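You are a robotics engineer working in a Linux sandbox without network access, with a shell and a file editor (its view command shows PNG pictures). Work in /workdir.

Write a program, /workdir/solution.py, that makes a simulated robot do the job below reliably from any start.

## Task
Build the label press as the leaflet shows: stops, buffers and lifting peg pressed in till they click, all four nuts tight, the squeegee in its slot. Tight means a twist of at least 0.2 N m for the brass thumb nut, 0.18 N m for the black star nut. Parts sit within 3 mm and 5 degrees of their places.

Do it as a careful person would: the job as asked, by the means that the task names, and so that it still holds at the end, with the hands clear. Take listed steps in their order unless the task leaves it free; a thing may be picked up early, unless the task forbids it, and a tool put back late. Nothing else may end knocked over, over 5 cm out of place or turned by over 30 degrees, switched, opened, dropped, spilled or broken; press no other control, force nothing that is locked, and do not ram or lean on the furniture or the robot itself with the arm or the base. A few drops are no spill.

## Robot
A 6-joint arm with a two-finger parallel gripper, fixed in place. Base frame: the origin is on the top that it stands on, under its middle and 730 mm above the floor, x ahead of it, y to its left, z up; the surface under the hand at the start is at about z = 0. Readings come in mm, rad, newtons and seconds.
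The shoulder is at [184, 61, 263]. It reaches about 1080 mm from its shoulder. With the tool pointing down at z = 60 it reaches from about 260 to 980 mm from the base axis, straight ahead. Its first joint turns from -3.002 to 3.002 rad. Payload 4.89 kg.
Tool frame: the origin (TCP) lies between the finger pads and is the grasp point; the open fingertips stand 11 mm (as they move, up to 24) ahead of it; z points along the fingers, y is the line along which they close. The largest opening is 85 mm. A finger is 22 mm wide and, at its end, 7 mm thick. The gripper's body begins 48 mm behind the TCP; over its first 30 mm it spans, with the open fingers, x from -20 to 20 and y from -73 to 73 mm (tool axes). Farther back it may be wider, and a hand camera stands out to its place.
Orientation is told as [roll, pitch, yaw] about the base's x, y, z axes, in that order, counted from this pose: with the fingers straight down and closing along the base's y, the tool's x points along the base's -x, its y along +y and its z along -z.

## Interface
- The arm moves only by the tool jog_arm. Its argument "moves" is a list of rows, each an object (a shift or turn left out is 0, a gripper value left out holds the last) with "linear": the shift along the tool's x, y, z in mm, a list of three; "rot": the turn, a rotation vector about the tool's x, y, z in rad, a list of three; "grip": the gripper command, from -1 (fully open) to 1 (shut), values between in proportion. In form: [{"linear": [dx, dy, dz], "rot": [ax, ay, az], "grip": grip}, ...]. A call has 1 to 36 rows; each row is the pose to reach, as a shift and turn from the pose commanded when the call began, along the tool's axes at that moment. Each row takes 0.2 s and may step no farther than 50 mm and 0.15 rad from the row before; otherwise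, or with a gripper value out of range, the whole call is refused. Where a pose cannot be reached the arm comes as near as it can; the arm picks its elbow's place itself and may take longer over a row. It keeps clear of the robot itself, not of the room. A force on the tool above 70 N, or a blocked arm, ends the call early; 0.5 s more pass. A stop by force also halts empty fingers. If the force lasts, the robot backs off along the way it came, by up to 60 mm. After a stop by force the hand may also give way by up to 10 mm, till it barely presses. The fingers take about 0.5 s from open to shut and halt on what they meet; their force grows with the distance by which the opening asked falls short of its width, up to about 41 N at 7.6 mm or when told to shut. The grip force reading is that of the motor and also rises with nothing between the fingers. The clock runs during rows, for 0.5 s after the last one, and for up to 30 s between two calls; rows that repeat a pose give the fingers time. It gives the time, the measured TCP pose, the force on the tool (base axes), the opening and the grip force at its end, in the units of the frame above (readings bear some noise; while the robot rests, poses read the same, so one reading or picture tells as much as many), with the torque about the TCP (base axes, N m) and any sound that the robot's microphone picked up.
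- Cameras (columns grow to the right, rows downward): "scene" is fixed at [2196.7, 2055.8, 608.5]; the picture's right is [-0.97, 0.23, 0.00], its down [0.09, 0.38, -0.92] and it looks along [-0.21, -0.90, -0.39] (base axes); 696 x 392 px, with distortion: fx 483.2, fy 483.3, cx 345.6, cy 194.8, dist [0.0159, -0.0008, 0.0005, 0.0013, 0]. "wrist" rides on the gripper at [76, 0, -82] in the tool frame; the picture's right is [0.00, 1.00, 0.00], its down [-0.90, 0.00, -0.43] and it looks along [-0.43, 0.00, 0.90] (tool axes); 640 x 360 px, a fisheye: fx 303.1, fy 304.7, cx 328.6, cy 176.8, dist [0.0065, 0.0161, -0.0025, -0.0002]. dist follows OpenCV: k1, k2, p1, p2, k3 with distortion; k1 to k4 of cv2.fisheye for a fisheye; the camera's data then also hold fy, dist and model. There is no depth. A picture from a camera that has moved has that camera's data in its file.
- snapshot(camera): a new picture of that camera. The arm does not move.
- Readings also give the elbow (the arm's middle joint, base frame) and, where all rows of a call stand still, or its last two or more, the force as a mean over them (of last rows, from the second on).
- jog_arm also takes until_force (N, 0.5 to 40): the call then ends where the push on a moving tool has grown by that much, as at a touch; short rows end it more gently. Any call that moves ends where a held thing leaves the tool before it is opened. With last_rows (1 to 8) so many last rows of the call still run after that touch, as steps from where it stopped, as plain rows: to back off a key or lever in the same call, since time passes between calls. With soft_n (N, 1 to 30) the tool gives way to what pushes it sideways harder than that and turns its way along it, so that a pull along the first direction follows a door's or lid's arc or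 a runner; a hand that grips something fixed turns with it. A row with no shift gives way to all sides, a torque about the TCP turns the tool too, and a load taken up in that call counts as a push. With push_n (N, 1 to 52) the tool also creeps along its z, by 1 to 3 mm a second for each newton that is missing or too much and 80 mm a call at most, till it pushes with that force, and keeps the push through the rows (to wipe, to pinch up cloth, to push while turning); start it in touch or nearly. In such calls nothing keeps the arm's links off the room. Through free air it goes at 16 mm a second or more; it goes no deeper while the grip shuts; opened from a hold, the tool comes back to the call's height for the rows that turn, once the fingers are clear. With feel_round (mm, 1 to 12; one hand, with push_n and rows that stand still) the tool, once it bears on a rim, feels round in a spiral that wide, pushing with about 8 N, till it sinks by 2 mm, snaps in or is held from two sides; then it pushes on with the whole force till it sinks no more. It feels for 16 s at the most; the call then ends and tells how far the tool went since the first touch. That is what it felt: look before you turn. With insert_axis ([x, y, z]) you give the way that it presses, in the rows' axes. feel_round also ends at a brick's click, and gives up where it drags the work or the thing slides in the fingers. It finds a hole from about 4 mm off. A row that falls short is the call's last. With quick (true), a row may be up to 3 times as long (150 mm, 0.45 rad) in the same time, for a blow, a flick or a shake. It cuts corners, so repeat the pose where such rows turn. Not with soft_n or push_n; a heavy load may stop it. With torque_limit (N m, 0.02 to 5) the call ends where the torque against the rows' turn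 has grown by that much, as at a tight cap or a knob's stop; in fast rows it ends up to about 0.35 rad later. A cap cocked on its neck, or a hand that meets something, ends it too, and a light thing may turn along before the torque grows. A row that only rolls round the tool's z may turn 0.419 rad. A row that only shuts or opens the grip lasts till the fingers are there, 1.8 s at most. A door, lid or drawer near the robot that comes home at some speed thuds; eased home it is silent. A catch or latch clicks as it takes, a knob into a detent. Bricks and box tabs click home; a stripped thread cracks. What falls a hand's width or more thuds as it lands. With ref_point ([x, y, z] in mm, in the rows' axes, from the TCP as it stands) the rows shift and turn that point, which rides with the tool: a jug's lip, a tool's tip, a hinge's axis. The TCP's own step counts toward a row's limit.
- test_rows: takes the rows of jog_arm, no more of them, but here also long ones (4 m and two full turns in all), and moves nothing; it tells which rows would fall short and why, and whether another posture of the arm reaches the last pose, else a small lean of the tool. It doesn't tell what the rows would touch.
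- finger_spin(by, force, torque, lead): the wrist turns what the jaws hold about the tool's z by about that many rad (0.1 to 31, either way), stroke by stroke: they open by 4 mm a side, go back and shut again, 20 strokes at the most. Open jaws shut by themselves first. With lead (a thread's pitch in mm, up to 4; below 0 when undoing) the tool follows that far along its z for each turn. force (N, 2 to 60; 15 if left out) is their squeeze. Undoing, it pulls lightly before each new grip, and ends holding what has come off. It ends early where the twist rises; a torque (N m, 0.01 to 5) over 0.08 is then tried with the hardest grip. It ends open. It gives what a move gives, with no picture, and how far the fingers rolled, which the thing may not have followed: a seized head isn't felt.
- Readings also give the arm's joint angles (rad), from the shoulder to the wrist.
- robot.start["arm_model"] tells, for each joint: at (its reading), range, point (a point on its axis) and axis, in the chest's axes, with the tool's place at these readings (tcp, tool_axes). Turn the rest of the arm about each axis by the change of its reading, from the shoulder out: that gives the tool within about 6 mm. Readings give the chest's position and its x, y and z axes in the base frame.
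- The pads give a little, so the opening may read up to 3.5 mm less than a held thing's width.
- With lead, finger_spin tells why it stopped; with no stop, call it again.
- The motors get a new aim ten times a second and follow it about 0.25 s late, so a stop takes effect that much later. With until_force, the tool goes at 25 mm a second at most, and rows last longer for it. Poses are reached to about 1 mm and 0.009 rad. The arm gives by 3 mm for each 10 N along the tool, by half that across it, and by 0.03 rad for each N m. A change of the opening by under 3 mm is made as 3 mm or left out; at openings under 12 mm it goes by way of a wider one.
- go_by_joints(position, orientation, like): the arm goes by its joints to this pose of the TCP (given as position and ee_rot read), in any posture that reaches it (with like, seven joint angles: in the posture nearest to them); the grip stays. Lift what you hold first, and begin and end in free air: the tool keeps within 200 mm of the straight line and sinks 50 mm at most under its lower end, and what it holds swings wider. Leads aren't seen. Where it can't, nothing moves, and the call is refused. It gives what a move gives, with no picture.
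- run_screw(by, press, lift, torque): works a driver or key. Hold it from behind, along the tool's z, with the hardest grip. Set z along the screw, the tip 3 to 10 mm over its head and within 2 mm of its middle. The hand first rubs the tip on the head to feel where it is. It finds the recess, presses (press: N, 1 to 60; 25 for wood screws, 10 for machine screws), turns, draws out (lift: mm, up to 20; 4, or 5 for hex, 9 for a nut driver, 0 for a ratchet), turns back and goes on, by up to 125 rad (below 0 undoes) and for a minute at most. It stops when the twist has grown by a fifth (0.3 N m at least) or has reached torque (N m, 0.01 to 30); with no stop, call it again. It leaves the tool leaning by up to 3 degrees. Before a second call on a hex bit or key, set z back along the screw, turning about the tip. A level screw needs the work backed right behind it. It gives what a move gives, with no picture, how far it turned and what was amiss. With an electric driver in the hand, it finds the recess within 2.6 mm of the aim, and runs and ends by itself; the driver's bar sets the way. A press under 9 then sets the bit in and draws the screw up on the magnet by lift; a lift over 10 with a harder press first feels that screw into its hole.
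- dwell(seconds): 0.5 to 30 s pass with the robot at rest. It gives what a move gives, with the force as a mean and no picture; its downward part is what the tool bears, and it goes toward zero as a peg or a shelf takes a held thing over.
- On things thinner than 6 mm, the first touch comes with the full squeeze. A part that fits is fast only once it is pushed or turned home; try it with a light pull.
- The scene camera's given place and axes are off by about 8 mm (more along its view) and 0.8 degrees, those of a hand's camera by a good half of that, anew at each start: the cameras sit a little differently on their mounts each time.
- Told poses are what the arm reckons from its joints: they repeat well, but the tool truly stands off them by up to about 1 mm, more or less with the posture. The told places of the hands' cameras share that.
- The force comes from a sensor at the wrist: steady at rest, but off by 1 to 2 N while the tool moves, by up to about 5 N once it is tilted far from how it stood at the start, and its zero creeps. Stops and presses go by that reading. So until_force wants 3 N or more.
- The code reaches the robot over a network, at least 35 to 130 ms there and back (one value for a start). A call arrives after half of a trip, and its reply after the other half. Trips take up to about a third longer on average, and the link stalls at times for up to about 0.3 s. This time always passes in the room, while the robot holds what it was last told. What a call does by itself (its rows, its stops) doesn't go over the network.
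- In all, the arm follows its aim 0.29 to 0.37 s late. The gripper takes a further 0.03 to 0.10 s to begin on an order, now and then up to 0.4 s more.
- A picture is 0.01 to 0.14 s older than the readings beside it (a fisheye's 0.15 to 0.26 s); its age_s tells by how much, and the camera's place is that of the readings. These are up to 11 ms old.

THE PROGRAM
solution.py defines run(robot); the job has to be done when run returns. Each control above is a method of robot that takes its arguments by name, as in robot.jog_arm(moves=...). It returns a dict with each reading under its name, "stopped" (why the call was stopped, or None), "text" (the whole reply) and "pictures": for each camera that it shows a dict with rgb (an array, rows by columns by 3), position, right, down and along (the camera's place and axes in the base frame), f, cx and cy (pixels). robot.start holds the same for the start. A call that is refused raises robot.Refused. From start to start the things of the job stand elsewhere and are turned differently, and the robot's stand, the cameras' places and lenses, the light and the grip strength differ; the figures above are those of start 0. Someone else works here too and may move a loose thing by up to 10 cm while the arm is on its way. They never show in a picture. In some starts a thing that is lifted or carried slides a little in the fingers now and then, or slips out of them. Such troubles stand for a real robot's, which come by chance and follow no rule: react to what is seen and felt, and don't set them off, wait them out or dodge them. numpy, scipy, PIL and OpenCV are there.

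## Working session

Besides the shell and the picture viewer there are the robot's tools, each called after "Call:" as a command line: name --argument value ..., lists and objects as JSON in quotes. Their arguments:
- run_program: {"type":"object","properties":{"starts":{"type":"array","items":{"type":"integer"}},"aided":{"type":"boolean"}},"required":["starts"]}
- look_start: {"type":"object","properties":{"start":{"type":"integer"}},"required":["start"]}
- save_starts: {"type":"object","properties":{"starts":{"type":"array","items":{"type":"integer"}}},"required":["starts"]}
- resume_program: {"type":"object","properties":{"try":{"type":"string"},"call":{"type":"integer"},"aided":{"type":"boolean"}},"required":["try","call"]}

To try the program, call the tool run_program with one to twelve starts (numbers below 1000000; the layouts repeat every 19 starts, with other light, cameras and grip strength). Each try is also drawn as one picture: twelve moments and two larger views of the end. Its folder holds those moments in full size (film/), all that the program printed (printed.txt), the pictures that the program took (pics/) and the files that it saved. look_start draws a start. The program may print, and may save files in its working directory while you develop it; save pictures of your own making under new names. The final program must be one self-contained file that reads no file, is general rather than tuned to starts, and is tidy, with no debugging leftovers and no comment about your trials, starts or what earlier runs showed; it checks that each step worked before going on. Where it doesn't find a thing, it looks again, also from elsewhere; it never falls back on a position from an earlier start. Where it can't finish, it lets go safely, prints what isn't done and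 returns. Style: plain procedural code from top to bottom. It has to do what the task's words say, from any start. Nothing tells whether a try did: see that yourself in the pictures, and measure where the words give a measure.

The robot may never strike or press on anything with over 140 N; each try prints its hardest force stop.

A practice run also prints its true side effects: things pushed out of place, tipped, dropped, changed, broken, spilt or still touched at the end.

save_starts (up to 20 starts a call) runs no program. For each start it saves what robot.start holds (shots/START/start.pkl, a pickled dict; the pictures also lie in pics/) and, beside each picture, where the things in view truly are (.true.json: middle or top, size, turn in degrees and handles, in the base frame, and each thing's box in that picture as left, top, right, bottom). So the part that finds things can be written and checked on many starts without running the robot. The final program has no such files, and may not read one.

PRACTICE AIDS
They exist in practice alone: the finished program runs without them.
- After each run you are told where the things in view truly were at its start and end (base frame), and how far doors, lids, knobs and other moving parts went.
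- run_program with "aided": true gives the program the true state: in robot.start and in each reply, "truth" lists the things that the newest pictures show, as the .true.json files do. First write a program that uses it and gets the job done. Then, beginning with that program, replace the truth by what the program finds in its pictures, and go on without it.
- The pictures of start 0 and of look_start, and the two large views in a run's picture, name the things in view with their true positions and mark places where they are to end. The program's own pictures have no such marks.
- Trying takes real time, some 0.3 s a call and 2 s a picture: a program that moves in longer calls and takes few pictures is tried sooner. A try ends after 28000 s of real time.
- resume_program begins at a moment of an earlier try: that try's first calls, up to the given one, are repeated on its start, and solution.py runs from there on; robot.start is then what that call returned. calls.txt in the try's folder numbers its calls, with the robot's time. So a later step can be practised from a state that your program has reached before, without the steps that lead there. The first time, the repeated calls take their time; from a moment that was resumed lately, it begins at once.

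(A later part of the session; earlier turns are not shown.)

```bash
cd /workdir; cat src/c_eye.py src/d_find.py
```

```text
from b_kinds import *
# ---------------------------------------------------------------- camera

MOUNT = pose((76.5, 0, -82.5), (0, -0.4467, 0)) @ flat(0, 0, 0, np.pi / 2)


def make_view(picture, tool_pose, gap):
    told = np.eye(4)
    told[:3, :3] = Rotation.from_matrix(np.c_[picture['right'], picture['down'], picture['along']]).as_matrix()
    told[:3, 3] = picture['position']
    return {'rgb': picture['rgb'].astype(np.float32), 'told': told, 'tool': tool_pose,
            'fingers': moved(finger_shape(gap) + HAND_BODY[:1], tool_pose),
            'lens': (picture['f'], picture['fy'], picture['cx'], picture['cy'], picture['dist'])}


def camera(view):
    return view['told'] @ state['mount_error']


def bend(k, angle):
    square = angle * angle
    return 1 + square * (k[0] + square * (k[1] + square * (k[2] + square * k[3])))


def to_pixels(view, q):
    """The pixels of points given in the camera's frame."""
    fx, fy, cx, cy, k = view['lens']
    r = np.hypot(q[..., 0], q[..., 1]) + 1e-9
    angle = np.arctan2(r, q[..., 2])
    scale = angle * bend(k, angle) / r
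    return np.stack([fx * scale * q[..., 0] + cx, fy * scale * q[..., 1] + cy], -1)


def project(view, points):
    return to_pixels(view, apply(inv(camera(view)), points))


def sight_lines(view, pixels):
    fx, fy, cx, cy, k = view['lens']
    x, y = (pixels[..., 0] - cx) / fx, (pixels[..., 1] - cy) / fy
    angle = r = np.hypot(x, y) + 1e-9
    for _ in range(6):
        angle = r / bend(k, angle)
    return np.stack([np.sin(angle) * x / r, np.sin(angle) * y / r, np.cos(angle)], -1) @ camera(view)[:3, :3].T


def on_level(view, pixels, z):
    """The points at height z that these pixels show."""
    eye, lines = camera(view)[:3, 3], sight_lines(view, np.asarray(pixels, float))
    return eye + lines * (z - eye[2]) / np.minimum(lines[..., 2:], -1e-3)


def sample(image, pixels, how=cv2.INTER_LINEAR):
    return cv2.remap(image, pixels.astype(np.float32), None, how, borderMode=cv2.BORDER_REPLICATE)


def in_picture(view, pixels):
    rows, columns = view['rgb'].shape[:2]
    u, v = pixels[..., 0], pixels[..., 1]
    return (u > 4) & (u < columns - 5) & (v > 4) & (v < rows - 5) & (size(pixels - view['lens'][2:4]) < 320)


# ---------------------------------------------------------------- measuring by edges

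def solid_edges(solid, eye, pitch):
    """Points along a solid's edges, each with the edge's direction and the normals of the two faces at it."""
    sort, place, half = solid
    eye = apply(inv(place), eye)

    def along(length):
        count = int(np.clip(2 * length / pitch, 2, 40))
        return (2 * np.arange(1, count + 1) / (count + 1) - 1) * length

    rows = []
    if sort == 'box':
        for a, b, c in ((X, Y, Z), (Y, Z, X), (Z, X, Y)):
            t, i, j = grid(along(half @ a), (-1, 1), (-1, 1)).T[..., None]
            rows.append((t * a + (i * b + j * c) * half, a + 0 * t, i * b, j * c))
    else:
        count = int(np.clip(2 * np.pi * half[0] / pitch, 20, 48))
        angle, end = grid(np.arange(count) * 2 * np.pi / count, (-1, 1)).T[..., None]
        out = np.cos(angle) * X + np.sin(angle) * Y
        rows.append(((out + end * Z) * half, np.cross(Z, out), end * Z, out if sort == 'rod' else end * Z))
        if sort == 'rod' and size(eye[:2]) > 2 * half[0]:
            toward, cosine = unit(eye * (1, 1, 0)), half[0] / size(eye[:2])
            t, side = grid(along(half[2]), (-1, 1)).T[..., None]
            out = cosine * toward + side * np.sqrt(1 - cosine ** 2) * np.cross(Z, toward)
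            rows.append((out * half + t * Z, Z + 0 * t, out + 0.2 * toward, out - 0.2 * toward))
    points, ways, first, second = (np.concatenate(column) for column in zip(*rows))
    toward = unit(eye - points)
    faces = np.sort([(first * toward).sum(1), (second * toward).sum(1)], 0)
    keep = (faces[1] > 0) & ((faces[0] < 0) | (faces[0] > 0.08))
    return apply(place, points[keep]), ways[keep] @ place[:3, :3].T


def visible_edges(view, shape, T, others=()):
    """The points on a shape's edges that a view shows, their pixels, the edges' normals there, and their worth."""
    eye = camera(view)[:3, 3]
    shape = moved(shape, T)
    rows = [solid_edges(solid, eye, size(eye - T[:3, 3]) / 90) for solid in shape]
    points, ways = (np.concatenate(column) for column in zip(*rows))
    owner = np.repeat(np.arange(len(shape)), [len(row[0]) for row in rows])
    pixels = project(view, points)
    steps = project(view, points + 0.5 * ways) - pixels
    keep = in_picture(view, pixels) & (size(steps) > 0.12)
    points, pixels, steps, owner = points[keep], pixels[keep], steps[keep], owner[keep]
    is_hole = np.array([solid[0] == 'hole' for solid in shape])
    toward = unit(eye - points)
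    covers = blocked(shape, points + 1.5 * toward * is_hole[owner, None], eye, 0.3)
    covers[owner, np.arange(len(owner))] = False
    keep = ~covers[~is_hole].any(0) & ~blocked(view['fingers'], points, eye, 1.2).any(0)
    if others:
        keep &= ~blocked(solids(others), points + 2.5 * toward, eye, 0.6).any(0)
    worth = 1 / np.sqrt(np.bincount(owner[keep]) + 10)[owner[keep]]
    return apply(inv(T), points[keep]), pixels[keep], unit(steps[keep, ::-1] * (1, -1)), worth


def find_edges(view, pixels, normals, reach):
    """For each pixel, the offset along its normal to the likeliest edge, and that edge's strength."""
    steps = np.arange(-reach - 2, reach + 2.01, 0.5)
    across = normals[:, None, ::-1] * (1, -1)
    line = pixels[:, None] + steps[:, None] * normals[:, None]
    profile = sum(sample(view['rgb'], line + side * across, cv2.INTER_CUBIC) for side in (-1, 0, 1)) / 3
    slope = size(profile[:, 3:] + profile[:, 2:-1] - profile[:, 1:-2] - profile[:, :-3]) / 2
    steps = steps[1:-4] + 0.75
    left, middle, right = slope[:, :-2], slope[:, 1:-1], slope[:, 2:]
    score = np.where((middle >= left) & (middle > right), np.sqrt(middle) * np.exp(-(steps / reach) ** 2), 0)
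    at = np.arange(len(score)), score.argmax(1)
    between = 0.5 * (left[at] - right[at]) / np.minimum(left[at] - 2 * middle[at] + right[at], -1e-6)
    return steps[at[1]] + 0.5 * np.clip(between, -1, 1), np.where(score[at] > 0, middle[at], 0)


def fit(views, shape, T, slack, others=(), reaches=(4, 2.5, 1.5), axes=np.eye(3), calibrate=False):
    """Move a shape till its edges lie on those in the views; gives its pose and the share of edges found.

    The slack tells how far it may shift along and turn about each of the axes. With calibrate, the camera's seat
    on its mount is corrected too."""
    first, to_axes = T, np.eye(12)
    to_axes[:3, :3] = to_axes[3:6, 3:6] = axes.T @ T[:3, :3]
    stiffness = to_axes.T / np.square(np.r_[slack, [10] * 3 + [0.015] * 3 if calibrate else [1e-6] * 6]) @ to_axes
    for reach in reaches:
        rows, misses, worths, total = [], [], [], 0
        for view in views:
            points, pixels, normals, worth = visible_edges(view, shape, T, others)
            if len(points) == 0:
                continue
            miss, strength = find_edges(view, pixels, normals, reach)
            seen = inv(camera(view)) @ T
            q = apply(seen, points)
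            pull = np.stack([((to_pixels(view, q + 0.01 * e) - pixels) * normals).sum(1) * 100 for e in (X, Y, Z)], 1)
            own = pull @ seen[:3, :3]
            rows.append(np.c_[own, np.cross(points, own), -pull, -np.cross(q, pull)][strength > 7])
            misses.append(miss[strength > 7])
            worths.append(worth[strength > 7])
            total += worth.sum()
        if total < 2.5:
            return first, 0.0
        J, miss = np.concatenate(rows), np.concatenate(misses)
        gone = inv(first) @ T
        gone, step = np.r_[gone[:3, 3], turn_of(gone), np.zeros(6)], np.zeros(12)
        for width in (0.8, 0.6, 0.45, 0.3, 0.25, 0.25):
            weighted = J.T / (1 + ((miss - J @ step) / (width * reach)) ** 2) ** 2
            step = np.linalg.solve(weighted @ J + stiffness, weighted @ miss - stiffness @ gone)
        T = T @ pose(step[:3], step[3:6])
        if calibrate:
            state['mount_error'] = state['mount_error'] @ pose(step[6:9], step[9:])
    return T, float(np.concatenate(worths) @ (np.abs(miss - J @ step) < 0.8) / total)
from c_eye import *
# ---------------------------------------------------------------- finding by colour

# For each colour: its hue and the spread of that in degrees, and the saturations between which it begins to count.
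HUES = {'red': (-2, 13, 0.35, 0.5), 'orange': (21, 12, 0.46, 0.58), 'tan': (25, 9, 0.3, 0.4),
        'brown': (25, 22, 0.12, 0.25), 'yellow': (52, 18, 0.15, 0.35), 'green': (158, 35, 0.08, 0.18),
        'blue': (220, 22, 0.25, 0.42), 'purple': (270, 30, 0.12, 0.28), 'coloured': (0, 400, 0.05, 0.14)}
LEVEL = np.array([20, 20, 0.01, 1e-4, 1e-4, 0.2])
FREE = np.array([6, 6, 6, 0.15, 0.15, 0.15])
SURE = 0.25


def ramp(value, zero, one):
    return np.clip((value - zero) / (one - zero), 0, 1)


def balance_white(views):
    """Take the table top, which fills most of an overview, as grey."""
    rgb = np.concatenate([view['rgb'][:200:4, ::4].reshape(-1, 3) for view in views])
    rgb = rgb[(np.ptp(rgb, axis=1) < 0.22 * rgb.max(1)) & (rgb.min(1) > 50) & (rgb.max(1) < 235)]
    state['white'] = np.median(rgb / rgb.mean(1, keepdims=True), 0)


def likeness(view, colour):
    """For each pixel, from 0 to 1, how much it is of a colour."""
    if 'hsv' not in view:
        rgb = cv2.GaussianBlur(view['rgb'], (0, 0), 0.7) / state['white'] / np.median(view['rgb'])
        view['hsv'] = cv2.split(cv2.cvtColor(rgb.astype(np.float32), cv2.COLOR_RGB2HSV))
    if colour not in view:
        hue, saturation, value = view['hsv']
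        if colour == 'dark':
            view[colour] = ramp(value, 1.05, 0.7) * ramp(saturation * (value + 0.15), 0.17, 0.09)
        elif colour == 'light':
            view[colour] = ramp(value, 0.4, 2.0) * ramp(saturation, 0.28, 0.16)
        else:
            centre, spread, weak, strong = HUES[colour]
            view[colour] = ramp(np.abs((hue - centre + 180) % 360 - 180), spread, 0.6 * spread) * ramp(saturation, weak, strong)
            if colour == 'tan':
                view[colour] *= ramp(value, 0.6, 1.4)
    return view[colour]


def seen_at(view, points):
    """The pixels of points, and for each a weight that is high where the view is free, near and steep."""
    if 'free' not in view:
        rows, columns = view['rgb'].shape[:2]
        view['free'] = in_picture(view, grid(range(rows), range(columns))[:, ::-1]).reshape(rows, -1).astype(np.float32)
        for solid in view['fingers']:
            outline = cv2.convexHull(project(view, hull(solid)).astype(np.int32))
            cv2.fillConvexPoly(view['free'], outline, 0)
            cv2.polylines(view['free'], [outline], True, 0, 9)
    pixels, lines = project(view, points).astype(np.float32), camera(view)[:3, 3] - points
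    return pixels, sample(view['free'], pixels) * lines[..., 2] ** 4 / (lines * lines).sum(-1) ** 3 * 1e6


def colour_at(views, sights, colour):
    total = sum(sample(likeness(view, colour), pixels) * weight for view, (pixels, weight) in zip(views, sights))
    return (total / (sum(weight for _, weight in sights) + 1e-3)).astype(np.float32)


def marks(kind):
    return MARKS.get(kind) or (PARTS[kind][1], solids(SHAPES[kind]), [s for s in SHAPES[kind] if s[0] == 'hole'])


def outline_from_above(kind, rest, pitch):
    """A pattern that is positive where a thing shows its colour and negative round it, and the height of that top."""
    _, marked, bare = marks(kind)
    marked, bare = moved(marked, rest), [solid for solid in moved(bare, rest) if abs(solid[1][2, 2]) > 0.7]
    rim = max(4.0, 3 * pitch)
    count = int((size(corners(marked)[:, :2]).max() + rim) / pitch) + 1
    steps = (np.arange(-3 * count - 1, 3 * count + 2)) * pitch / 3
    points = grid(steps, steps, [-100])
    inside = blocked(marked, points, 1e5 * Z).any(0)
    if bare:
        inside &= ~blocked(bare, points, 1e5 * Z).any(0)
    inside = inside.reshape(len(steps), -1)
    around = ~inside & (cv2.distanceTransform(np.uint8(~inside), cv2.DIST_L2, 3) * pitch / 3 < rim)
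    pattern = cv2.resize(np.float32(inside / inside.mean() - around / around.mean()), None, None, 1 / 3, 1 / 3, cv2.INTER_AREA)
    z = hull(marked[0])[:, 2]
    return pattern / pattern.size, z[z >= z.mean() - 0.1].mean()


def guesses(views, kind, centre, reach, levels, count, known, plans):
    """The poses round a point at which the colours best suit a kind of thing, each with its contrast."""
    span = size(corners(marks(kind)[1])[:, :2]).max()
    pitch = 1.5 if span < 70 else 2.5 if span < 120 else 5.0
    xs, ys = (np.arange(-r, r + 1, pitch) + c for c, r in zip(centre, np.add(reach, 0.0)))
    found = []
    for rest in rests(kind):
        pattern, top = outline_from_above(kind, rest, pitch)
        turns = 1 if kind in ROUND and abs(rest[2, 2]) > 0.9 else int(np.clip(span / pitch / 2, 4, 16)) * 4
        half = np.abs(pattern - pattern[::-1, ::-1]).sum() < 0.05 and turns > 1
        yaws = np.arange(turns // 2 if half else turns) * 2 * np.pi / turns
        peak, choice = np.zeros((len(xs), len(ys))), np.zeros((len(xs), len(ys), 2))
        for level in levels:
            key = pitch, round((level + top) / 4) * 4
            if key not in plans:
                plans[key] = [seen_at(view, grid(xs, ys, key[1:]).reshape(len(xs), -1, 3)) for view in views]
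            plan = colour_at(views, plans[key], marks(kind)[0])
            for points in map(hull, solids(known)):
                if points[:, 2].min() - 4 < level + top < points[:, 2].max() + 3:
                    cv2.fillConvexPoly(plan, cv2.convexHull(np.int32((points[:, 1::-1] - (ys[0], xs[0])) / pitch + 0.5)), 0)
            for yaw in yaws if plan.max() > 0.25 else ():
                turn = cv2.getRotationMatrix2D(((len(pattern) - 1) / 2,) * 2, np.degrees(yaw), 1)
                contrast = cv2.filter2D(plan, -1, cv2.warpAffine(pattern, turn, pattern.shape))
                choice[contrast > peak] = level, yaw
                peak = np.maximum(peak, contrast)
        for _ in range(count):
            i, j = np.unravel_index(peak.argmax(), peak.shape)
            if peak[i, j] < 0.15:
                break
            level, yaw = choice[i, j]
            one_sided = kind in PEGS + ('screen', 'hinge bar') and turns > 1 or kind not in PARTS
            found += [(flat(xs[i], ys[j], level, yaw + flip) @ rest, peak[i, j]) for flip in (0, np.pi)[:1 + one_sided]]
            cv2.circle(peak, (int(j), int(i)), int(max(11, span / 8) / pitch), 0, -1)
    return found


def find_fixture(views, kind, centre, reach, others=()):
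    """The base or one of the boards, as a thing with a pose and a score."""
    found = []
    for T, contrast in guesses(views, kind, centre, reach, (0,), 4, others, {}):
        for quarter in (0, np.pi / 2):
            U, share = fit(views, SHAPES[kind], T @ flat(0, 0, 0, quarter), LEVEL, others, (9, 6, 4, 2.5, 2))
            found.append({'kind': kind, 'pose': U, 'score': contrast * share})
    return max(found, key=lambda thing: thing['score'], default={'score': 0})


def find_leaflet(views):
    """The leaflet, by its three rows of five drawings."""
    columns = np.arange(-160, 161, 80)
    drawn = grid([0], np.r_[columns - 20, columns + 20], (40, 127, 215))
    blank = np.r_[grid([0], columns - 14, (3, 168, 257, 285)), grid([0], (-206, 206), (40, 127, 215))]
    places = grid(np.arange(60, 400, 7), np.arange(-800, 0, 9), np.arange(-0.5, 0.5, 0.05))
    scores = []
    for part in np.array_split(places, 8):
        x, y, z = apply(LEAFLET_LEAN, np.r_[drawn, blank]).T
        cos, sin = np.cos(part[:, 2:]), np.sin(part[:, 2:])
        points = np.stack([part[:, :1] + cos * x - sin * y, part[:, 1:2] + sin * x + cos * y, z + 0 * cos], -1)
        sights = [seen_at(view, points) for view in views]
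        coloured, light = colour_at(views, sights, 'coloured'), colour_at(views, sights, 'light')
        scores.append(coloured[:, :len(drawn)].mean(1) + (light - coloured)[:, len(drawn):].mean(1))
    x, y, yaw = places[np.concatenate(scores).argmax()]
    T, share = fit(views, SHAPES['leaflet'], flat(x, y, 0, yaw), LEVEL, reaches=(10, 6, 4, 2.5))
    return {'kind': 'leaflet', 'pose': T, 'score': share}


def heights(shape, points):
    """The height of the highest surface of a shape, or of the table, over each point."""
    shape = solids(shape)
    if not shape:
        return np.zeros(len(points))
    tops = np.array([hull(solid)[:, 2].max() for solid in shape])
    return (blocked(shape, points * (1, 1, 0), points.mean(0) + 1e5 * Z) * tops[:, None]).max(0)


def judge(views, kind, T, slack, others, reaches=(4, 2.5, 1.5), axes=np.eye(3)):
    """Fit a part to the views, and score it by its edges and by the step in colour across its outline."""
    T, share = fit(views, SHAPES[kind], T, slack, others, reaches, axes)
    colour, marked, _ = marks(kind)
    values, inside = [np.zeros(2)], [np.array([True, False])]
    for view in views:
        _, pixels, normals, _ = visible_edges(view, marked, T, others)
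        if len(pixels):
            probes, eye = np.r_[pixels + 2.5 * normals, pixels - 2.5 * normals], camera(view)[:3, 3]
            values.append(sample(likeness(view, colour), probes[None])[0])
            inside.append(blocked(moved(marked, T), eye + 2000 * sight_lines(view, probes), eye).any(0))
    values, inside = np.concatenate(values), np.concatenate(inside)
    contrast = max(values[inside].mean() - values[~inside].mean(), 0)
    return {'kind': kind, 'pose': T, 'score': share * np.sqrt(contrast), 'share': share, 'contrast': contrast}


def best(things):
    return max(things, key=lambda thing: thing['score'])


def nearest_views(views, point, count=4):
    weights = [seen_at(view, point[None, None])[1].item() for view in views]
    return [views[i] for i in np.argsort(weights)[::-1][:count] if weights[i] > 0]


def weigh_up(views, kind, T, known):
    """Fit a part as resting squarely on each surface under it, and then as propped up at a slant."""
    centre = middle({'kind': kind, 'pose': T})
    views, others = nearest_views(views, centre), near(known, centre, 160)
    under = heights(others, np.linspace(centre, corners(moved(SHAPES[kind], T)), 9)[:-1].reshape(-1, 3)).round()
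    found = best(judge(views, kind, shifted(T, (level - bottom(kind, T)) * Z), LEVEL, others, (5, 3, 2, 1.5))
                 for level in np.unique(under[under >= under[0]])[:3])
    if kind not in ROUND or abs(T[2, 2]) < 0.9:
        slanted = judge(views, kind, found['pose'], FREE, others, (7, 5, 4, 3, 2, 1.5) if kind == 'strip' else (3, 2, 1.5))
        if slanted['score'] > found['score'] + 0.06:
            found = dict(slanted, score=slanted['score'] - 0.06)
    is_usual = T[2, 2] > 0.9 or kind in PEGS and T[2, 2] > -0.9
    return dict(found, score=found['score'] * (1 if is_usual else 0.85))


def find_parts(views, wanted, centre, reach, known):
    """The loose parts round a point; wanted tells how many of each kind are sought."""
    tops = heights(known, grid(*(np.arange(c - r, c + r, 12) for c, r in zip(centre, reach)), [0]))
    levels, taken, plans = np.unique(np.round(tops[tops < 50] / 9)) * 9, [], {}
    state['all'] = []
    for colour in ('purple', 'orange', 'blue', 'red', 'yellow', 'dark', 'light', 'tan'):
        shape = known + shape_of(*taken)
        kinds = [kind for kind in wanted if wanted[kind] and PARTS[kind][1] == colour]
        count = sum(wanted[kind] for kind in kinds) + 2
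        found = [weigh_up(views, kind, T, shape) for kind in kinds
                 for T, _ in guesses(views, kind, centre, reach, levels, count, shape, plans)]
        state['all'] += found
        for thing in sorted(found, key=lambda thing: -thing['score']):
            clashes = distances(known + shape_of(*taken), middle(thing)[None]).min() < 0 or any(
                distances(shape_of(thing), middle(other)[None]).min() < 2 for other in taken)
            left = wanted[thing['kind']] - sum(other['kind'] == thing['kind'] for other in taken)
            if thing['score'] > SURE and left and not clashes:
                taken.append(thing)
    return taken
```

```bash
cd /workdir; cat src/e_arm.py src/f_move.py solution.py; cat dev/n2.py dev/par.sh dev/gt.py dev/t2.py
```

```text
from d_find import *
# ---------------------------------------------------------------- arm

DOWN = np.diag([-1.0, 1, -1, 1])
FOOT = np.array([60.0, 0, 263])


class Mishap(Exception):
    """A step went otherwise than planned."""


def arm_at(T):
    """With the tool at T: the last joint's angle and points along the arm's links, or None if T is out of reach."""
    along = T[:3, 2]
    wrist3 = T[:3, 3] - 242 * along
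    dx, dy, _ = wrist3 - FOOT
    if np.hypot(dx, dy) < 200:
        return None
    heading = np.arctan2(dy, dx) - np.arcsin(134 / np.hypot(dx, dy))
    out, side = flat(0, 0, 0, heading)[:3, :2].T
    link = unit(np.cross(along, side))
    wrist2 = wrist3 - 100 * link
    wrist1 = wrist2 - 127 * side
    far, high = (wrist1 - FOOT) @ out, wrist1[2] - FOOT[2]
    span = np.hypot(far, high)
    roll = np.arctan2(np.cross(-link, T[:3, 0]) @ along, -link @ T[:3, 0])
    if not 165 < span < 790 or far < (290 if high < -35 else 20) or abs(roll) > 2.85 or along @ side < -0.73:
        return None
    rise = np.arctan2(high, far) + np.arccos((425 ** 2 + span ** 2 - 392 ** 2) / (2 * 425 * span))
    elbow = FOOT + 7 * side + 425 * (np.cos(rise) * out + np.sin(rise) * Z)
    joints = np.array([elbow, wrist1, wrist1 - 20 * side, wrist2, wrist3 + 10 * link, wrist3 - 20 * along, wrist3 + 100 * along])
    links = np.linspace(joints[:-1], joints[1:], 9)
    return (roll, links.reshape(-1, 3)) if size(links[:, 0] - apply(T, (96, 0, -110))).min() > 72 else None


def hand_pose(position, yaw, lean=0.0):
    """The tool with its fingers down, turned by yaw and leaning about the line along which they close."""
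    return flat(*position, yaw) @ pose(turn=(0, lean, 0)) @ DOWN


def tool():
    reading = state['reading']
    return pose(reading['position'], Rotation.from_euler('xyz', reading['ee_rot']).as_rotvec()) @ DOWN


def call(control, **arguments):
    """Use one of the robot's controls; tells why it was stopped, or None."""
    state['reading'] = getattr(state['robot'], control)(**arguments)
    state['clicked'] = state.get('clicked') or 'snap' in state['reading']['text']
    return state['reading']['stopped']


def lean_and_yaw(T):
    """Split a tool's orientation into a lean, as a level rotation vector, and a yaw within the wrist's range."""
    lean, arm = swing(-Z, T[:3, 2]), arm_at(T)
    expected = np.arctan2(T[1, 3], T[0, 3] - FOOT[0]) - 0.3 - (arm[0] if arm else 0)
    return lean, expected + wrap(yaw_of(pose(turn=-lean) @ T @ DOWN) - expected)


def path(stations, pace):
    """Poses along straight lines through the stations, at most pace apart."""
    poses = stations[:1]
    for start, end in zip(stations, stations[1:]):
        (lean0, yaw0), (lean1, yaw1) = lean_and_yaw(start), lean_and_yaw(end)
        shift, turn = end[:3, 3] - start[:3, 3], np.hypot(size(lean1 - lean0), yaw1 - yaw0)
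        count = int(np.ceil(max(size(shift) / pace, turn / 0.135, 1)))
        poses += [pose(start[:3, 3] + t * shift, lean0 + t * (lean1 - lean0)) @ flat(0, 0, 0, yaw0 + t * (yaw1 - yaw0)) @ DOWN
                  for t in np.arange(1, count + 1) / count]
    return poses


def go(*targets, pace=45.0, rest=2, **options):
    """Move through the targets in straight lines; tells why the move was stopped, or None."""
    poses = path([tool(), *targets], pace)
    poses += poses[-1:] * rest
    for first in range(0, len(poses) - 1, 36):
        moves = [inv(poses[first]) @ T for T in poses[first + 1:first + 37]]
        if call('jog_arm', moves=[{'linear': M[:3, 3].tolist(), 'rot': turn_of(M).tolist()} for M in moves], **options):
            return state['reading']['stopped']
    return None


def set_gap(gap):
    call('jog_arm', moves=[{'grip': float(np.clip(1 - gap / 42.5, -1, 1))}] * 2)
    return state['reading']['finger_gap']


def look():
    picture = state['robot'].snapshot(camera='wrist')['pictures']['wrist']
    return make_view(picture, tool(), state['reading']['finger_gap'])


def aimed(eye, point, yaw):
    """The tool's pose that puts the camera at eye, looking at a point."""
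    T = pose(turn=swing(-Z, unit(point - eye))) @ hand_pose((0, 0, 0), yaw, 0.447)
    return shifted(T, eye - apply(T, MOUNT[:3, 3]))
from e_arm import *
# ---------------------------------------------------------------- moving clear of things

TABLE = [box(-200, 660, -1500, 600, -100, 0)]
CRUISE = 78.0
OUTLOOK = np.array([450.0, -420, 480])


def things(*kinds):
    return [thing for thing in state['things'] if thing['kind'] in kinds]


def scenery(*but):
    """The shapes of all that is known on the table, but for some things."""
    return shape_of(*(thing for thing in state['things'] if not any(thing is other for other in but)))


@functools.lru_cache(None)
def hand_points(gap, opened=0):
    """Points on the hand, as it opens from a gap, and the room that each of them is to keep."""
    fingers = moved(finger_shape(gap + opened), pose((0, 0, fingertip(gap) - fingertip(gap + opened))))
    parts = skin(fingers[:2], 3.8), skin(fingers[2:], 10), skin(HAND_BODY, 17)
    return np.concatenate(parts), np.repeat([0.0, 2.0, 4.0], [len(part) for part in parts])


def room_by_leaflet(points, margins):
    wedge = SHAPES['leaflet'] + [box(-260, -136, -210, 210, 0, 270)]
    return min(((distances(moved(wedge, leaflet['pose']), points) - margins).min() for leaflet in things('leaflet')), default=1e3)


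def is_free(T, load=()):
    """Whether the arm reaches T with the hand, what it carries and its own links well clear of the leaflet."""
    arm = arm_at(T)
    if arm is None:
        return False
    points = apply(T, np.r_[skin(HAND_BODY + finger_shape(85)[:2], 40), np.reshape(load, (-1, 3))])
    return room_by_leaflet(points, 0) > 12 and room_by_leaflet(arm[1], 42) > 8 and arm[1][:, 2].min() > CRUISE + 42


def raised(T, load=(), height=CRUISE):
    """The pose straight above T at which the hand and its load clear a height."""
    points = apply(T, np.r_[corners(HAND_BODY + finger_shape(0) + finger_shape(85)), np.reshape(load, (-1, 3))])
    return shifted(T, max(height - points[:, 2].min(), 0) * Z)


def route(start, target, load=()):
    """The stations of a way up from start, across, and down to the target, or None."""
    for height in CRUISE + np.array([0, 25, 55, 100, 160, 230]):
        first, last = raised(start, load, height), raised(target, load, height)
        yaw = (lean_and_yaw(first)[1] + lean_and_yaw(last)[1]) / 2
        outside = raised(hand_pose((530, (first[1, 3] + last[1, 3]) / 2, 0), yaw), load, height)
        for stations in ([first, last], [first, outside, last]):
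            way = [raised(T, load, height) for T in path(stations, 40)]
            if all(is_free(T, load) for T in way[1:]):
                return way + [target]
    return None


def travel(target, load=()):
    stations = route(tool(), target, load)
    if stations is None:
        raise Mishap('there is no free way')
    if size(tool()[:3, 3] - stations[0][:3, 3]) > 3 and go(stations[0], pace=20, rest=0):
        raise Mishap('the hand was stopped as it rose')
    last_leg = size(target[:3, 3] - stations[-2][:3, 3]) > 3
    if go(*stations[1:-1], rest=0 if last_leg else 2) or last_leg and go(target, pace=15):
        raise Mishap('the hand was stopped on its way')
    if size(tool()[:3, 3] - target[:3, 3]) > 5:
        raise Mishap('the arm fell short')


def look_from(eye, point, yaw=None, load=()):
    """A view of a point from eye, or from nearer the middle of the table if need be, with the least turn of the hand."""
    eye, point = np.array(eye, float), np.array(point, float)
    yaw = lean_and_yaw(tool())[1] if yaw is None else yaw
    for inward in (0, 0.12, 0.25, 0.4, 0.6, 0.8):
        for turn in sorted(np.arange(-6, 6) * np.pi / 6, key=abs):
            T = aimed(eye + inward * (OUTLOOK - eye), point, yaw + turn)
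            if is_free(T, load) and raised(T, load)[2, 3] == T[2, 3] and route(tool(), T, load):
                travel(T, load)
                return look()
    raise Mishap('no place to look from')
import sys; sys.path.insert(0,'/workdir/src')
from f_move import *
import pickle,time
def run(robot):
    state.update(robot=robot, reading=robot.start, things=[]); V=[]
    T=tool(); go(shifted(T,(390-T[2,3])*Z),rest=0); t0=time.time()
    for y in (-750,-420,-90): go(aimed(np.array([430.,y,480]),np.array([430.,y,0]),0)); V.append(look())
    go(aimed(np.array([480.,-420,480]),np.array([230.,-420,60]),0)); V.append(look())
    balance_white(V)
    base=find_fixture(V,'base',(430,-400),(330,600)); state['things']+=[base,find_leaflet(V)]
    c=base['pose'][:3,3]
    for yaw,dx,dy,h in [(0,0,0,260),(0,90,0,270),(-1.6,0,-90,260),(-1.6,0,70,280),(-3,-50,0,300),(-3,90,0,260),(1.2,0,60,280)]:
        V.append(look_from(c+(dx,dy,h),c,yaw))
    base['pose'],q=fit(V[4:],SHAPES['base'],base['pose'],LEVEL,reaches=(14,10,7,5,3,2,1.5),calibrate=True)
    state['things'][1]=find_leaflet(V[:4])
    fb=find_fixture(V[:4],'fittings board',(430,-400),(330,600),scenery()); state['things'].append(fb)
    sb=find_fixture(V[:4],'screen board',(430,-400),(330,600),scenery())
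    for b,r,h in ((fb,85,250),(sb,110,330)):
        c=b['pose'][:3,3]
        for d in ((1,-1),(1,1),(-1,1),(-1,-1)): 
            e=c+np.r_[np.array(d)*r,h]; V.append(look_from(e,c+np.r_[np.array(d)*r*.6,0],0))
    for v in V:
        for k in list(v):
            if k not in('rgb','told','tool','fingers','lens'): del v[k]
        v['rgb']=v['rgb'].astype(np.uint8)
    pickle.dump((V,state['mount_error'],state['things'],sb),open('survey.pkl','wb')); print(round(q,2),round(time.time()-t0))
import sys; sys.path.insert(0,'/workdir/src')
from gt import *
from t2 import cmp
from f_move import *
import pickle,time
def setup(n):
    V=loadrun(glob.glob(f'/workdir/runs/01[89]_start{n}')[0])[1:]; balance_white(V[:4]); f=f'fx_{n}.pkl'
    try: state['mount_error'],state['things']=pickle.load(open(f,'rb')); return V
    except FileNotFoundError: pass
    state['mount_error']=np.eye(4); O=V[:4]
    base=find_fixture(O,'base',(430,-400),(330,600)); state['things']=[base]
    base['pose'],q=fit(V[4:11],SHAPES['base'],base['pose'],LEVEL,reaches=(14,10,7,5,3,2,1.5),calibrate=True)
    state['things'].append(find_leaflet(O))
    state['things'].append(find_fixture(O,'fittings board',(430,-400),(330,600),scenery()))
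    sc=find_parts(O,{'screen':1},(430,-420),(330,650),scenery())
    state['things'].append(find_fixture(O,'screen board',(430,-400),(330,600),scenery()+shape_of(*sc)))
    pickle.dump((state['mount_error'],state['things']),open(f,'wb')); return V
if __name__=='__main__':
  for n in eval(sys.argv[1]):
    G=ground_truth(n%19); V=setup(n); fx=state['things']; t1=time.time()
    out=[f"{f['kind'][:3]} {f['score']:.2f} %.0f %.0f"%cmp(f,G) for f in fx[2:]]
    ims=[]; allf=[]
    for f,views,kinds,R in((fx[2],V[11:15],('stop','buffer','shim','block','keeper','thumb nut','star nut','lifting peg'),(210,200)),(fx[3],V[15:19]+V[:2],('hinge bar','screen','strip','squeegee'),(300,320))):
        found=find_parts(views,{k:PARTS[k][0] for k in kinds},f['pose'][:2,3],R,scenery()); allf+=found
        for th in found:
            d,a=cmp(th,G)
            if 2.5<d<30 or (a>7 and d<30) or th['score']<.4 or (d>30 and th['kind'] not in ROUND): out.append(f"{th['kind']} c{th['contrast']:.2f} s{th['share']:.2f} d{d:.1f} a{a:.0f}")
        for k in kinds:
            if sum(t['kind']==k for t in found)<PARTS[k][0]: out.append(f'MISS {k}')
        rest=[t for t in state['all'] if all(size(middle(t)-middle(u))>20 for u in found)]
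        if rest and best(rest)['score']>.25: t=best(rest); out.append(f"next {t['kind']} {t['score']:.2f}")
        v=V[2] if f is fx[2] else V[0]; ims.append(overlay(v,[(SHAPES[t['kind']],t['pose']) for t in found+[f]],3 if f is fx[2] else 2,True))
    mont(ims,2,f'det_{n}.png'); pickle.dump(fx+allf,open(f'world_{n}.pkl','wb'))
    print(n,' | '.join(out),round(time.time()-t1),flush=True)
export OMP_NUM_THREADS=1 OPENBLAS_NUM_THREADS=1; cd /workdir/dev; python3 $1 "${2:-range(19,29)}" > a.txt 2>&1 & python3 $1 "${3:-range(29,38)}" > b.txt 2>&1; wait; cat a.txt b.txt
from m4 import *
def rest_pose(kind,yaw,x,y):
    r={'stop':(7,1,0),'buffer':(9,2,0),'lifting peg':(11,7,0.05)}[kind]
    return flat(x,y,9+r[0],yaw)@pose(turn=(0,np.pi/2+r[2],0))@pose((0,0,-r[1]))
def ground_truth(s):
    f=f'/workdir/dev/gt_{s}.pkl'
    V,me,TT=data(s)
    try: return pickle.load(open(f,'rb'))
    except FileNotFoundError: pass
    out=[]
    for t in TT:
        k=KIND.get(t['name'])
        if k is None or any(k==a and size(apply(T,tmiddle(k))-t['centre'])<8 for a,T,q in out): continue
        views=[V[i] for i in ((3,4,5,6,7) if t['centre'][1]>-300 else (1,16,17,18,19))] if k!='base' else V[8:11]
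        c=[]
        if k in('stop','buffer','lifting peg') and t['tilt']>45:
            for a in range(4):
                T=rest_pose(k,np.radians(t['yaw'])+a*np.pi/2,*t['centre'][:2]); c.append(fit(views,SHAPES[k],T,[1,3,3,.3,.1,1e-4],reaches=(5,3,2)))
        elif k=='strip' and t['tilt'] not in(0,180):
            for a in range(8):
                T=flat(*t['centre'],np.radians(t['yaw']-90))@pose(turn=np.radians(t['tilt'])*np.array([np.cos(a*np.pi/4),np.sin(a*np.pi/4),0]))@pose((0,0,-4)); c.append(fit(views,SHAPES[k],T,[3,3,3,.1,.1,.1],reaches=(5,3,2)))
        elif k=='leaflet': c.append((tpose(t),1))
        else: c.append(fit(views,SHAPES[k],tpose(t),[3,3,.5,1e-4,1e-4,.05],reaches=(4,2)))
        T,q=max(c,key=lambda a:a[1]); out.append((k,T,q))
    pickle.dump(out,open(f,'wb')); return out
if __name__=='__main__':
    S={}
    PT={'base':[(x,y,14) for x in(-100,-50,90) for y in(-50,0,40) if not(x==-50 and y!=0)],'fittings board':[(-25,y,9) for y in(-60,0,60)]+[(-140,y,9) for y in range(-100,101,25)],'shim':[(x,y,5) for x in(-10,0,10) for y in(-7,7)],'keeper':[(x,y,8) for x in(-10,0,10) for y in(-7,7)],'block':[(x,y,14.8) for x in(-12,12) for y in(-7,7)],
    'thumb nut':[(8,0,16),(-8,0,16),(0,8,16),(0,-8,16)],'hinge bar':[(0,y,20) for y in(-60,0,60)]+[(25,y,8) for y in(-70,0,70)],'screen':[(x,y,18) for x in(-50,0,50) for y in(-74,74)],'strip':[(0,y,8) for y in(-60,-20,20,60)],'squeegee':[(x,0,57) for x in(-30,0,30)],'stop':[(0,0,11)],'buffer':[(0,0,12)],'lifting peg':[(0,0,23)]}
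    PT['star nut']=PT['thumb nut']
    for s in range(19):
        V,me,TT=data(s); G=ground_truth(s)
        print(s,len(G),[(k,round(q,2)) for k,T,q in G if q<0.55])
        B=cal(s); P=apply(B,[(x,y,0) for x in(-100,0,100) for y in(-140,140)]); white=np.median(sample(V[2]['rgb'],project(V[2],P)[None])[0],0); white/=white.mean()
        S.setdefault('WB',[]).append((s,0,white*100,100))
        for i in (1,3,4,5,6,7,8,16,17,18,19):
            v=V[i]; ref=np.median(v['rgb'].mean(2)); allsh=[so for k,T,q in G for so in moved(SHAPES[k],T)]
            items=[(k,apply(T,PT[k] if abs(T[2,2])>.7 or k not in('stop','buffer','lifting peg') else [(0,0,4 if k!='lifting peg' else 17)])) for k,T,q in G if k in PT]
            items+=[('mesh',apply(T,[(x,y,1) for x in(-55,55) for y in(-40,0,40)])) for k,T,q in G if k=='screen']+[('table',P)]+[('rack',apply(T,[(110,y,21) for y in(-88,0,88)])) for k,T,q in G if k=='fittings board']
            for k,p in items:
                px=project(v,p); ok=in_picture(v,px)&~blocked(v['fingers'],p,camera(v)[:3,3],5).any(0)&(size(px-(328,180))<230)
                for c in sample(cv2.blur(v['rgb'],(3,3)),px[None])[0][ok]: S.setdefault(k,[]).append((s,i,c/white,ref))
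    pickle.dump(S,open('col.pkl','wb'))
    for k,L in S.items():
        c=np.array([l[2] for l in L]); ref=np.array([l[3] for l in L]); hsv=cv2.cvtColor((c/255).astype(np.float32)[None],cv2.COLOR_RGB2HSV)[0]
        h=(hsv[:,0]+30)%360-30; pc=lambda a:np.percentile(a,[1,10,50,90,99])
        print(f'{k:15s}{len(L):5d} H',pc(h).round(),'S',pc(hsv[:,1]),'V',pc(hsv[:,2]),'V/ref',pc(hsv[:,2]*255/ref))
from gt import *
import sys,time
def fixtures(s):
    f=f'fx_{s}.pkl'
    V,me,TT=data(s); O=[V[i] for i in (1,2,3)]; balance_white(O)
    try: return pickle.load(open(f,'rb'))
    except FileNotFoundError: pass
    fx=[find_fixture(O,'base',(430,-400),(330,600))]
    fx.append(find_leaflet([V[2],V[11]]))
    fx.append(find_fixture(O,'fittings board',(430,-400),(330,600),shape_of(*fx)))
    sc=find_parts(O,{'screen':1},(430,-400),(330,650),shape_of(*fx))
    fx.append(find_fixture(O,'screen board',(430,-400),(330,600),shape_of(*fx,*sc)))
    pickle.dump(fx,open(f,'wb')); return fx
def cmp(th,G):
    c=[(size(middle({'kind':k,'pose':T})-middle(th)),T) for k,T,q in G if k==th['kind']]
    if not c: return 99,99
    d,T=min(c,key=lambda a:a[0]); k=th['kind']; U=th['pose']
    if k in ROUND: a=np.arccos(np.clip(T[:3,2]@U[:3,2],-1,1))
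    else:
        sy=[np.eye(4)]+([pose(turn=np.pi*Z)] if k in('shim','keeper','block','strip','squeegee') else [])+([pose(turn=np.pi*X),pose(turn=np.pi*Y)] if k in('shim','keeper','strip') else [])
        a=min(size(turn_of(inv(T)@U@S)) for S in sy)
    return d,np.degrees(a)
if __name__=='__main__':
  for s in eval(sys.argv[1]):
    t0=time.time(); fx=fixtures(s); V,me,TT=data(s); G=ground_truth(s); t1=time.time()
    out=[f"{f['kind'][:3]} {f['score']:.2f} %.0f %.0f"%cmp(f,G) for f in fx[2:]]
    ims=[]
    for f,idx,kinds in((fx[2],(3,4,5,6,7),('stop','buffer','shim','block','keeper','thumb nut','star nut','lifting peg')),(fx[3],(1,16,17,18,19),('hinge bar','screen','strip','squeegee'))):
        found=find_parts([V[i] for i in idx],{k:PARTS[k][0] for k in kinds},f['pose'][:2,3],(220,220) if idx[0]==3 else (300,320),shape_of(*fx))
        for th in found:
            d,a=cmp(th,G)
            if d>2.5 or a>7 or th['score']<.4: out.append(f"{th['kind']} c{th['contrast']:.2f} s{th['share']:.2f} d{d:.1f} a{a:.0f}")
        for k in kinds:
            n=sum(t['kind']==k for t in found)
            if n<PARTS[k][0]: out.append(f'MISS {k}')
        rest=[t for t in state['all'] if all(size(middle(t)-middle(u))>20 for u in found)]
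        if rest: t=max(rest,key=lambda t:t['score']); out.append(f"next {t['kind']} {t['score']:.2f}")
        v=V[idx[0]]; ims.append(overlay(v,[(SHAPES[t['kind']],t['pose']) for t in found+[f]],3,True))
    mont(ims,2,f'det_{s}.png')
    print(s,' | '.join(out),round(t1-t0,1),round(time.time()-t1,1),flush=True)
```

```bash
cd /workdir; time bash dev/par.sh n2.py; cat dev/d2.py; cat dev/mont.py
```

```text
19 fit 0.45 99 99 | scr 0.30 2 1 | stop c0.81 s0.54 d3.8 a7 | lifting peg c0.81 s0.63 d4.6 a19 | block c0.60 s0.68 d3.2 a1 | squeegee c0.58 s0.54 d276.4 a89 25
20 fit 0.57 99 99 | scr 0.26 2 0 | next buffer 0.30 | strip c0.80 s0.85 d3.3 a11 | squeegee c0.50 s0.48 d286.1 a82 | next squeegee 0.27 24
21 fit 0.56 2 0 | scr 0.51 2 0 | stop c0.88 s0.68 d0.4 a7 | next thumb nut 0.53 | screen c0.50 s0.63 d1.2 a180 | MISS squeegee | next squeegee 0.33 26
22 fit 0.54 99 99 | scr 0.37 1 0 | next lifting peg 0.59 | strip c0.80 s0.76 d2.8 a6 | MISS squeegee 22
23 fit 0.53 1 0 | scr 0.27 3 0 | next thumb nut 0.47 | strip c0.96 s0.95 d3.5 a2 | squeegee c0.41 s0.73 d2.7 a1 | MISS hinge bar | next strip 0.38 21
24 fit 0.42 99 99 | scr 0.23 17 0 | next lifting peg 0.53 | strip c0.80 s0.76 d2.1 a16 | MISS hinge bar | MISS squeegee | next strip 0.41 21
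25 fit 0.44 1 0 | scr 0.29 1 0 | MISS block | next thumb nut 0.26 | strip c0.89 s0.91 d0.9 a9 | squeegee c0.71 s0.65 d229.0 a82 | next squeegee 0.40 24
26 fit 0.55 99 99 | scr 0.33 1 0 | MISS thumb nut | MISS squeegee | next strip 0.39 26
27 fit 0.52 1 0 | scr 0.39 1 1 | next lifting peg 0.56 21
28 fit 0.52 3 0 | scr 0.32 2 0 | next lifting peg 0.62 | MISS hinge bar | next squeegee 0.27 24
29 fit 0.58 99 99 | scr 0.41 2 0 | next thumb nut 0.55 | squeegee c0.48 s0.73 d258.3 a113 21
30 fit 0.55 1 0 | scr 0.37 1 0 | next lifting peg 0.53 | next squeegee 0.31 24
31 fit 0.50 2 0 | scr 0.13 99 99 | lifting peg c0.65 s0.70 d2.6 a7 | next buffer 0.29 | strip c0.90 s0.91 d21.0 a9 | squeegee c0.43 s0.60 d223.9 a81 | MISS hinge bar 22
32 fit 0.50 2 1 | scr 0.42 4 1 | stop c0.92 s0.68 d3.0 a1 | buffer c0.78 s0.71 d2.0 a7 | screen c0.48 s0.96 d5.4 a1 | strip c0.70 s0.87 d8.8 a1 | hinge bar c0.42 s0.77 d4.1 a1 | squeegee c0.51 s0.46 d206.3 a82 24
33 fit 0.37 99 99 | scr 0.22 33 0 | next buffer 0.26 | strip c0.79 s0.50 d27.1 a87 | hinge bar c0.42 s0.51 d1.6 a0 22
34 fit 0.39 3 0 | scr 0.31 3 0 | next buffer 0.26 | strip c0.82 s0.83 d2.9 a11 | next squeegee 0.26 23
35 fit 0.48 99 99 | scr 0.26 4 0 | block c0.53 s0.60 d76.9 a75 | hinge bar c0.48 s0.65 d1.4 a1 | MISS squeegee 22
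36 fit 0.49 2 0 | scr 0.47 2 0 | next thumb nut 0.49 | strip c0.88 s0.78 d3.1 a4 28
37 fit 0.56 2 0 | scr 0.30 2 0 | next buffer 0.25 | MISS squeegee 25
import sys; sys.path.insert(0,'/workdir/src'); sys.path.insert(0,'/workdir/dev')
from d_find import *
import json,glob,pickle
from mont import mont
from truths import truth
from scipy.spatial import cKDTree
np.set_printoptions(precision=2,suppress=True,linewidth=200)
def loadrun(d,gaps=None):
    out=[]
    for i,f in enumerate(sorted(glob.glob(d+'/pics/*wrist.png'),key=lambda x:int(x.split('/')[-1].split('_')[0]))):
        j=json.load(open(f[:-3]+'json')); j['rgb']=cv2.imread(f)[:,:,::-1].copy()
        v=make_view(j,np.eye(4),85); v=make_view(j,v['told']@inv(MOUNT),(gaps or {}).get(i,85)); v['file']=f; out.append(v)
    return out
def surv(s): return loadrun(glob.glob(f'/workdir/runs/0[01][09]_start{s}')[0])
def rundir(n): return glob.glob(f'/workdir/runs/{n}*')[0]
NAME={'base':'press base','shim':'blue shim','keeper':'keeper plate','block':'white bearing block','stop':'red lay stop','buffer':'black buffer','lifting peg':'yellow lifting peg','thumb nut':'brass thumb nut','star nut':'black star nut','hinge bar':'hinge bar','screen':'label screen','strip':'orange clamp strip','squeegee':'small squeegee','fittings board':'fittings board','screen board':'screen board','leaflet':'press leaflet'}
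KIND={v:k for k,v in NAME.items()}
def tmiddle(kind):
    c=corners(SHAPES[kind]); m=(c.min(0)+c.max(0))/2
    if kind=='leaflet': m=np.array([-96,0,133.])
    if kind=='base': m[2]=26
    return m
def tpose(t):
    k=KIND[t['name']]; return flat(*t['centre'],np.radians(t['yaw']-90))@pose(-tmiddle(k))

def overlay(view,items,scale=3,crop=None,others=(),pad=15):
    im=cv2.resize(np.clip(view['rgb'],0,255).astype(np.uint8)[:,:,::-1],None,fx=scale,fy=scale,interpolation=cv2.INTER_CUBIC).copy()
    allp=[np.zeros((0,2))]
    for shape,T in items:
        p,px,n,_=visible_edges(view,shape,T,others); allp.append(px)
        for q in px: cv2.circle(im,(int(round((q[0]+.5)*scale-.5)),int(round((q[1]+.5)*scale-.5))),1 if scale>2 else 0,(0,255,0) if scale>2 else (255,0,255),-1)
    if crop:
        a=np.concatenate(allp)
        if len(a)==0: return im[:10,:10]
        x0,y0=np.maximum(a.min(0)-pad,0).astype(int); x1,y1=(a.max(0)+pad).astype(int)
        im=im[y0*scale:y1*scale,x0*scale:x1*scale]
    return im
def cal(s):
    f=f'/workdir/dev/cal_{s}.pkl'
    try: B,state['mount_error']=pickle.load(open(f,'rb'))
    except FileNotFoundError:
        V=surv(s); state['mount_error']=np.eye(4)
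        B=tpose([t for t in truth(s) if t['name']=='press base'][0])
        B,q=fit([V[i] for i in (8,9,10,12,13,14,15)],SHAPES['base'],B,LEVEL,reaches=(14,10,7,5,3,2,1.5),calibrate=True)
        print(s,'cal',state['mount_error'][:3,3],turn_of(state['mount_error'])*1000,B[:3,3],round(q,2))
        pickle.dump((B,state['mount_error']),open(f,'wb'))
    return B
def fitdims(sets,make,reaches=(3,2,1.5,1.5),prior=3.0,show=True,**kw):
    """sets: list of (views,T,mount_error,others); make(**dims)->shape. poses are level-fitted alongside."""
    names=list(kw); x=np.array(list(kw.values()),float); x0=x.copy(); n0=len(x); sets=[list(s) for s in sets]
    mk=lambda x:make(**dict(zip(names,x)))
    for reach in reaches:
        J=[];r=[]; shape=mk(x); pert=[mk(x+0.02*np.eye(n0)[k]) for k in range(n0)]
        for si,(views,T,me,others) in enumerate(sets):
            state['mount_error']=me
            for v in views:
                p,px,n,_=visible_edges(v,shape,T,others)
                if len(p)==0: continue
                d,s=find_edges(v,px,n,reach); ok=s>6; p,px,n,d=p[ok],px[ok],n[ok],d[ok]
                if len(p)==0: continue
                eye=apply(inv(T),camera(v)[:3,3]); pitch=size(eye)/90
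                allp=lambda sh:[solid_edges(so,eye,pitch)[0] for so in sh]
                A=allp(shape); idx=cKDTree(np.concatenate(A)).query(p)[1]
                Jv=np.zeros((len(p),n0+3*len(sets)))
                for k in range(n0):
                    B=np.concatenate([b if len(b)==len(a) and (len(a)==0 or abs(a-b).max()<0.1) else a for a,b in zip(A,allp(pert[k]))])
                    Jv[:,k]=((project(v,apply(T,B[idx]))-px)*n).sum(1)/0.02
                for k,D in enumerate([flat(.02,0,0),flat(0,.02,0),flat(0,0,0,.0002)]): Jv[:,n0+3*si+k]=((project(v,apply(T@D,p))-px)*n).sum(1)/0.02
                J.append(Jv); r.append(d)
        J=np.concatenate(J); r=np.concatenate(r); dx=np.zeros(J.shape[1]); gone=np.r_[x-x0,np.zeros(3*len(sets))]
        for it in range(6):
            e=r-J@dx; w=1/(1+(e/(0.25*reach))**2)
            H=(J*w[:,None]).T@J+np.eye(len(dx))/prior**2
            dx=np.linalg.solve(H,(J*w[:,None]).T@r-gone/prior**2)
        x=x+dx[:n0]
        for si,s in enumerate(sets): a=dx[n0+3*si:]; s[1]=s[1]@flat(a[0],a[1],0,a[2]/100)
    sd=np.sqrt(np.diag(np.linalg.inv(H)))*0.5
    print('n',len(r),'med',np.median(abs(e)).round(3),' '.join(f'{a}={b:.2f}({c:.2f})' for a,b,c in zip(names,x,sd)))
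    return mk(x),sets
import cv2,glob,sys,numpy as np
def mont(ims,cols,out,scale=1):
    ims=[cv2.resize(i,None,fx=scale,fy=scale,interpolation=cv2.INTER_CUBIC if scale>1 else cv2.INTER_AREA) if scale!=1 else i for i in ims]
    h=max(i.shape[0] for i in ims); w=max(i.shape[1] for i in ims)
    ims=[np.pad(i,((0,h-i.shape[0]),(0,w-i.shape[1]),(0,0))) for i in ims]
    while len(ims)%cols: ims.append(ims[0]*0)
    cv2.imwrite(out,np.vstack([np.hstack(ims[i:i+cols]) for i in range(0,len(ims),cols)]))
if __name__=='__main__':
    run=sys.argv[1]; idx=eval(sys.argv[2]); cols=int(sys.argv[3]); sc=float(sys.argv[4]) if len(sys.argv)>4 else 1
    f=sorted(glob.glob(f'/workdir/runs/{run}*/pics/*wrist.png'),key=lambda x:int(x.split('/')[-1].split('_')[0]))
    ims=[]
    for i in idx:
        im=cv2.imread(f[i])
        if len(sys.argv)>5:
            x0,y0,x1,y1=eval(sys.argv[5]); im=im[y0:y1,x0:x1].copy()
        cv2.putText(im,f'{i}:'+f[i].split('/')[-1][:-10],(2,12),0,0.4,(0,255,255),1)
        ims.append(im)
    mont(ims,cols,'/workdir/dev/v.png',sc)
real	3m59.668s
user	7m24.138s
sys	0m2.855s
```

View /workdir/start0/pics/000_scene.png

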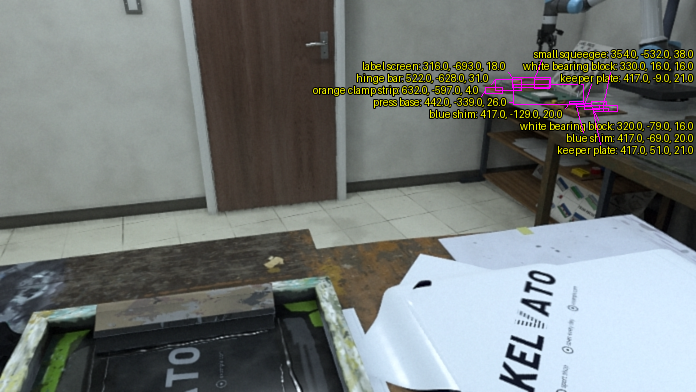

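```bash
cd /workdir; python3 dev/mont.py 018_start25 "[1,2,3,12,14,16,17,18,19]" 3 1
```

```text
(no output)
```

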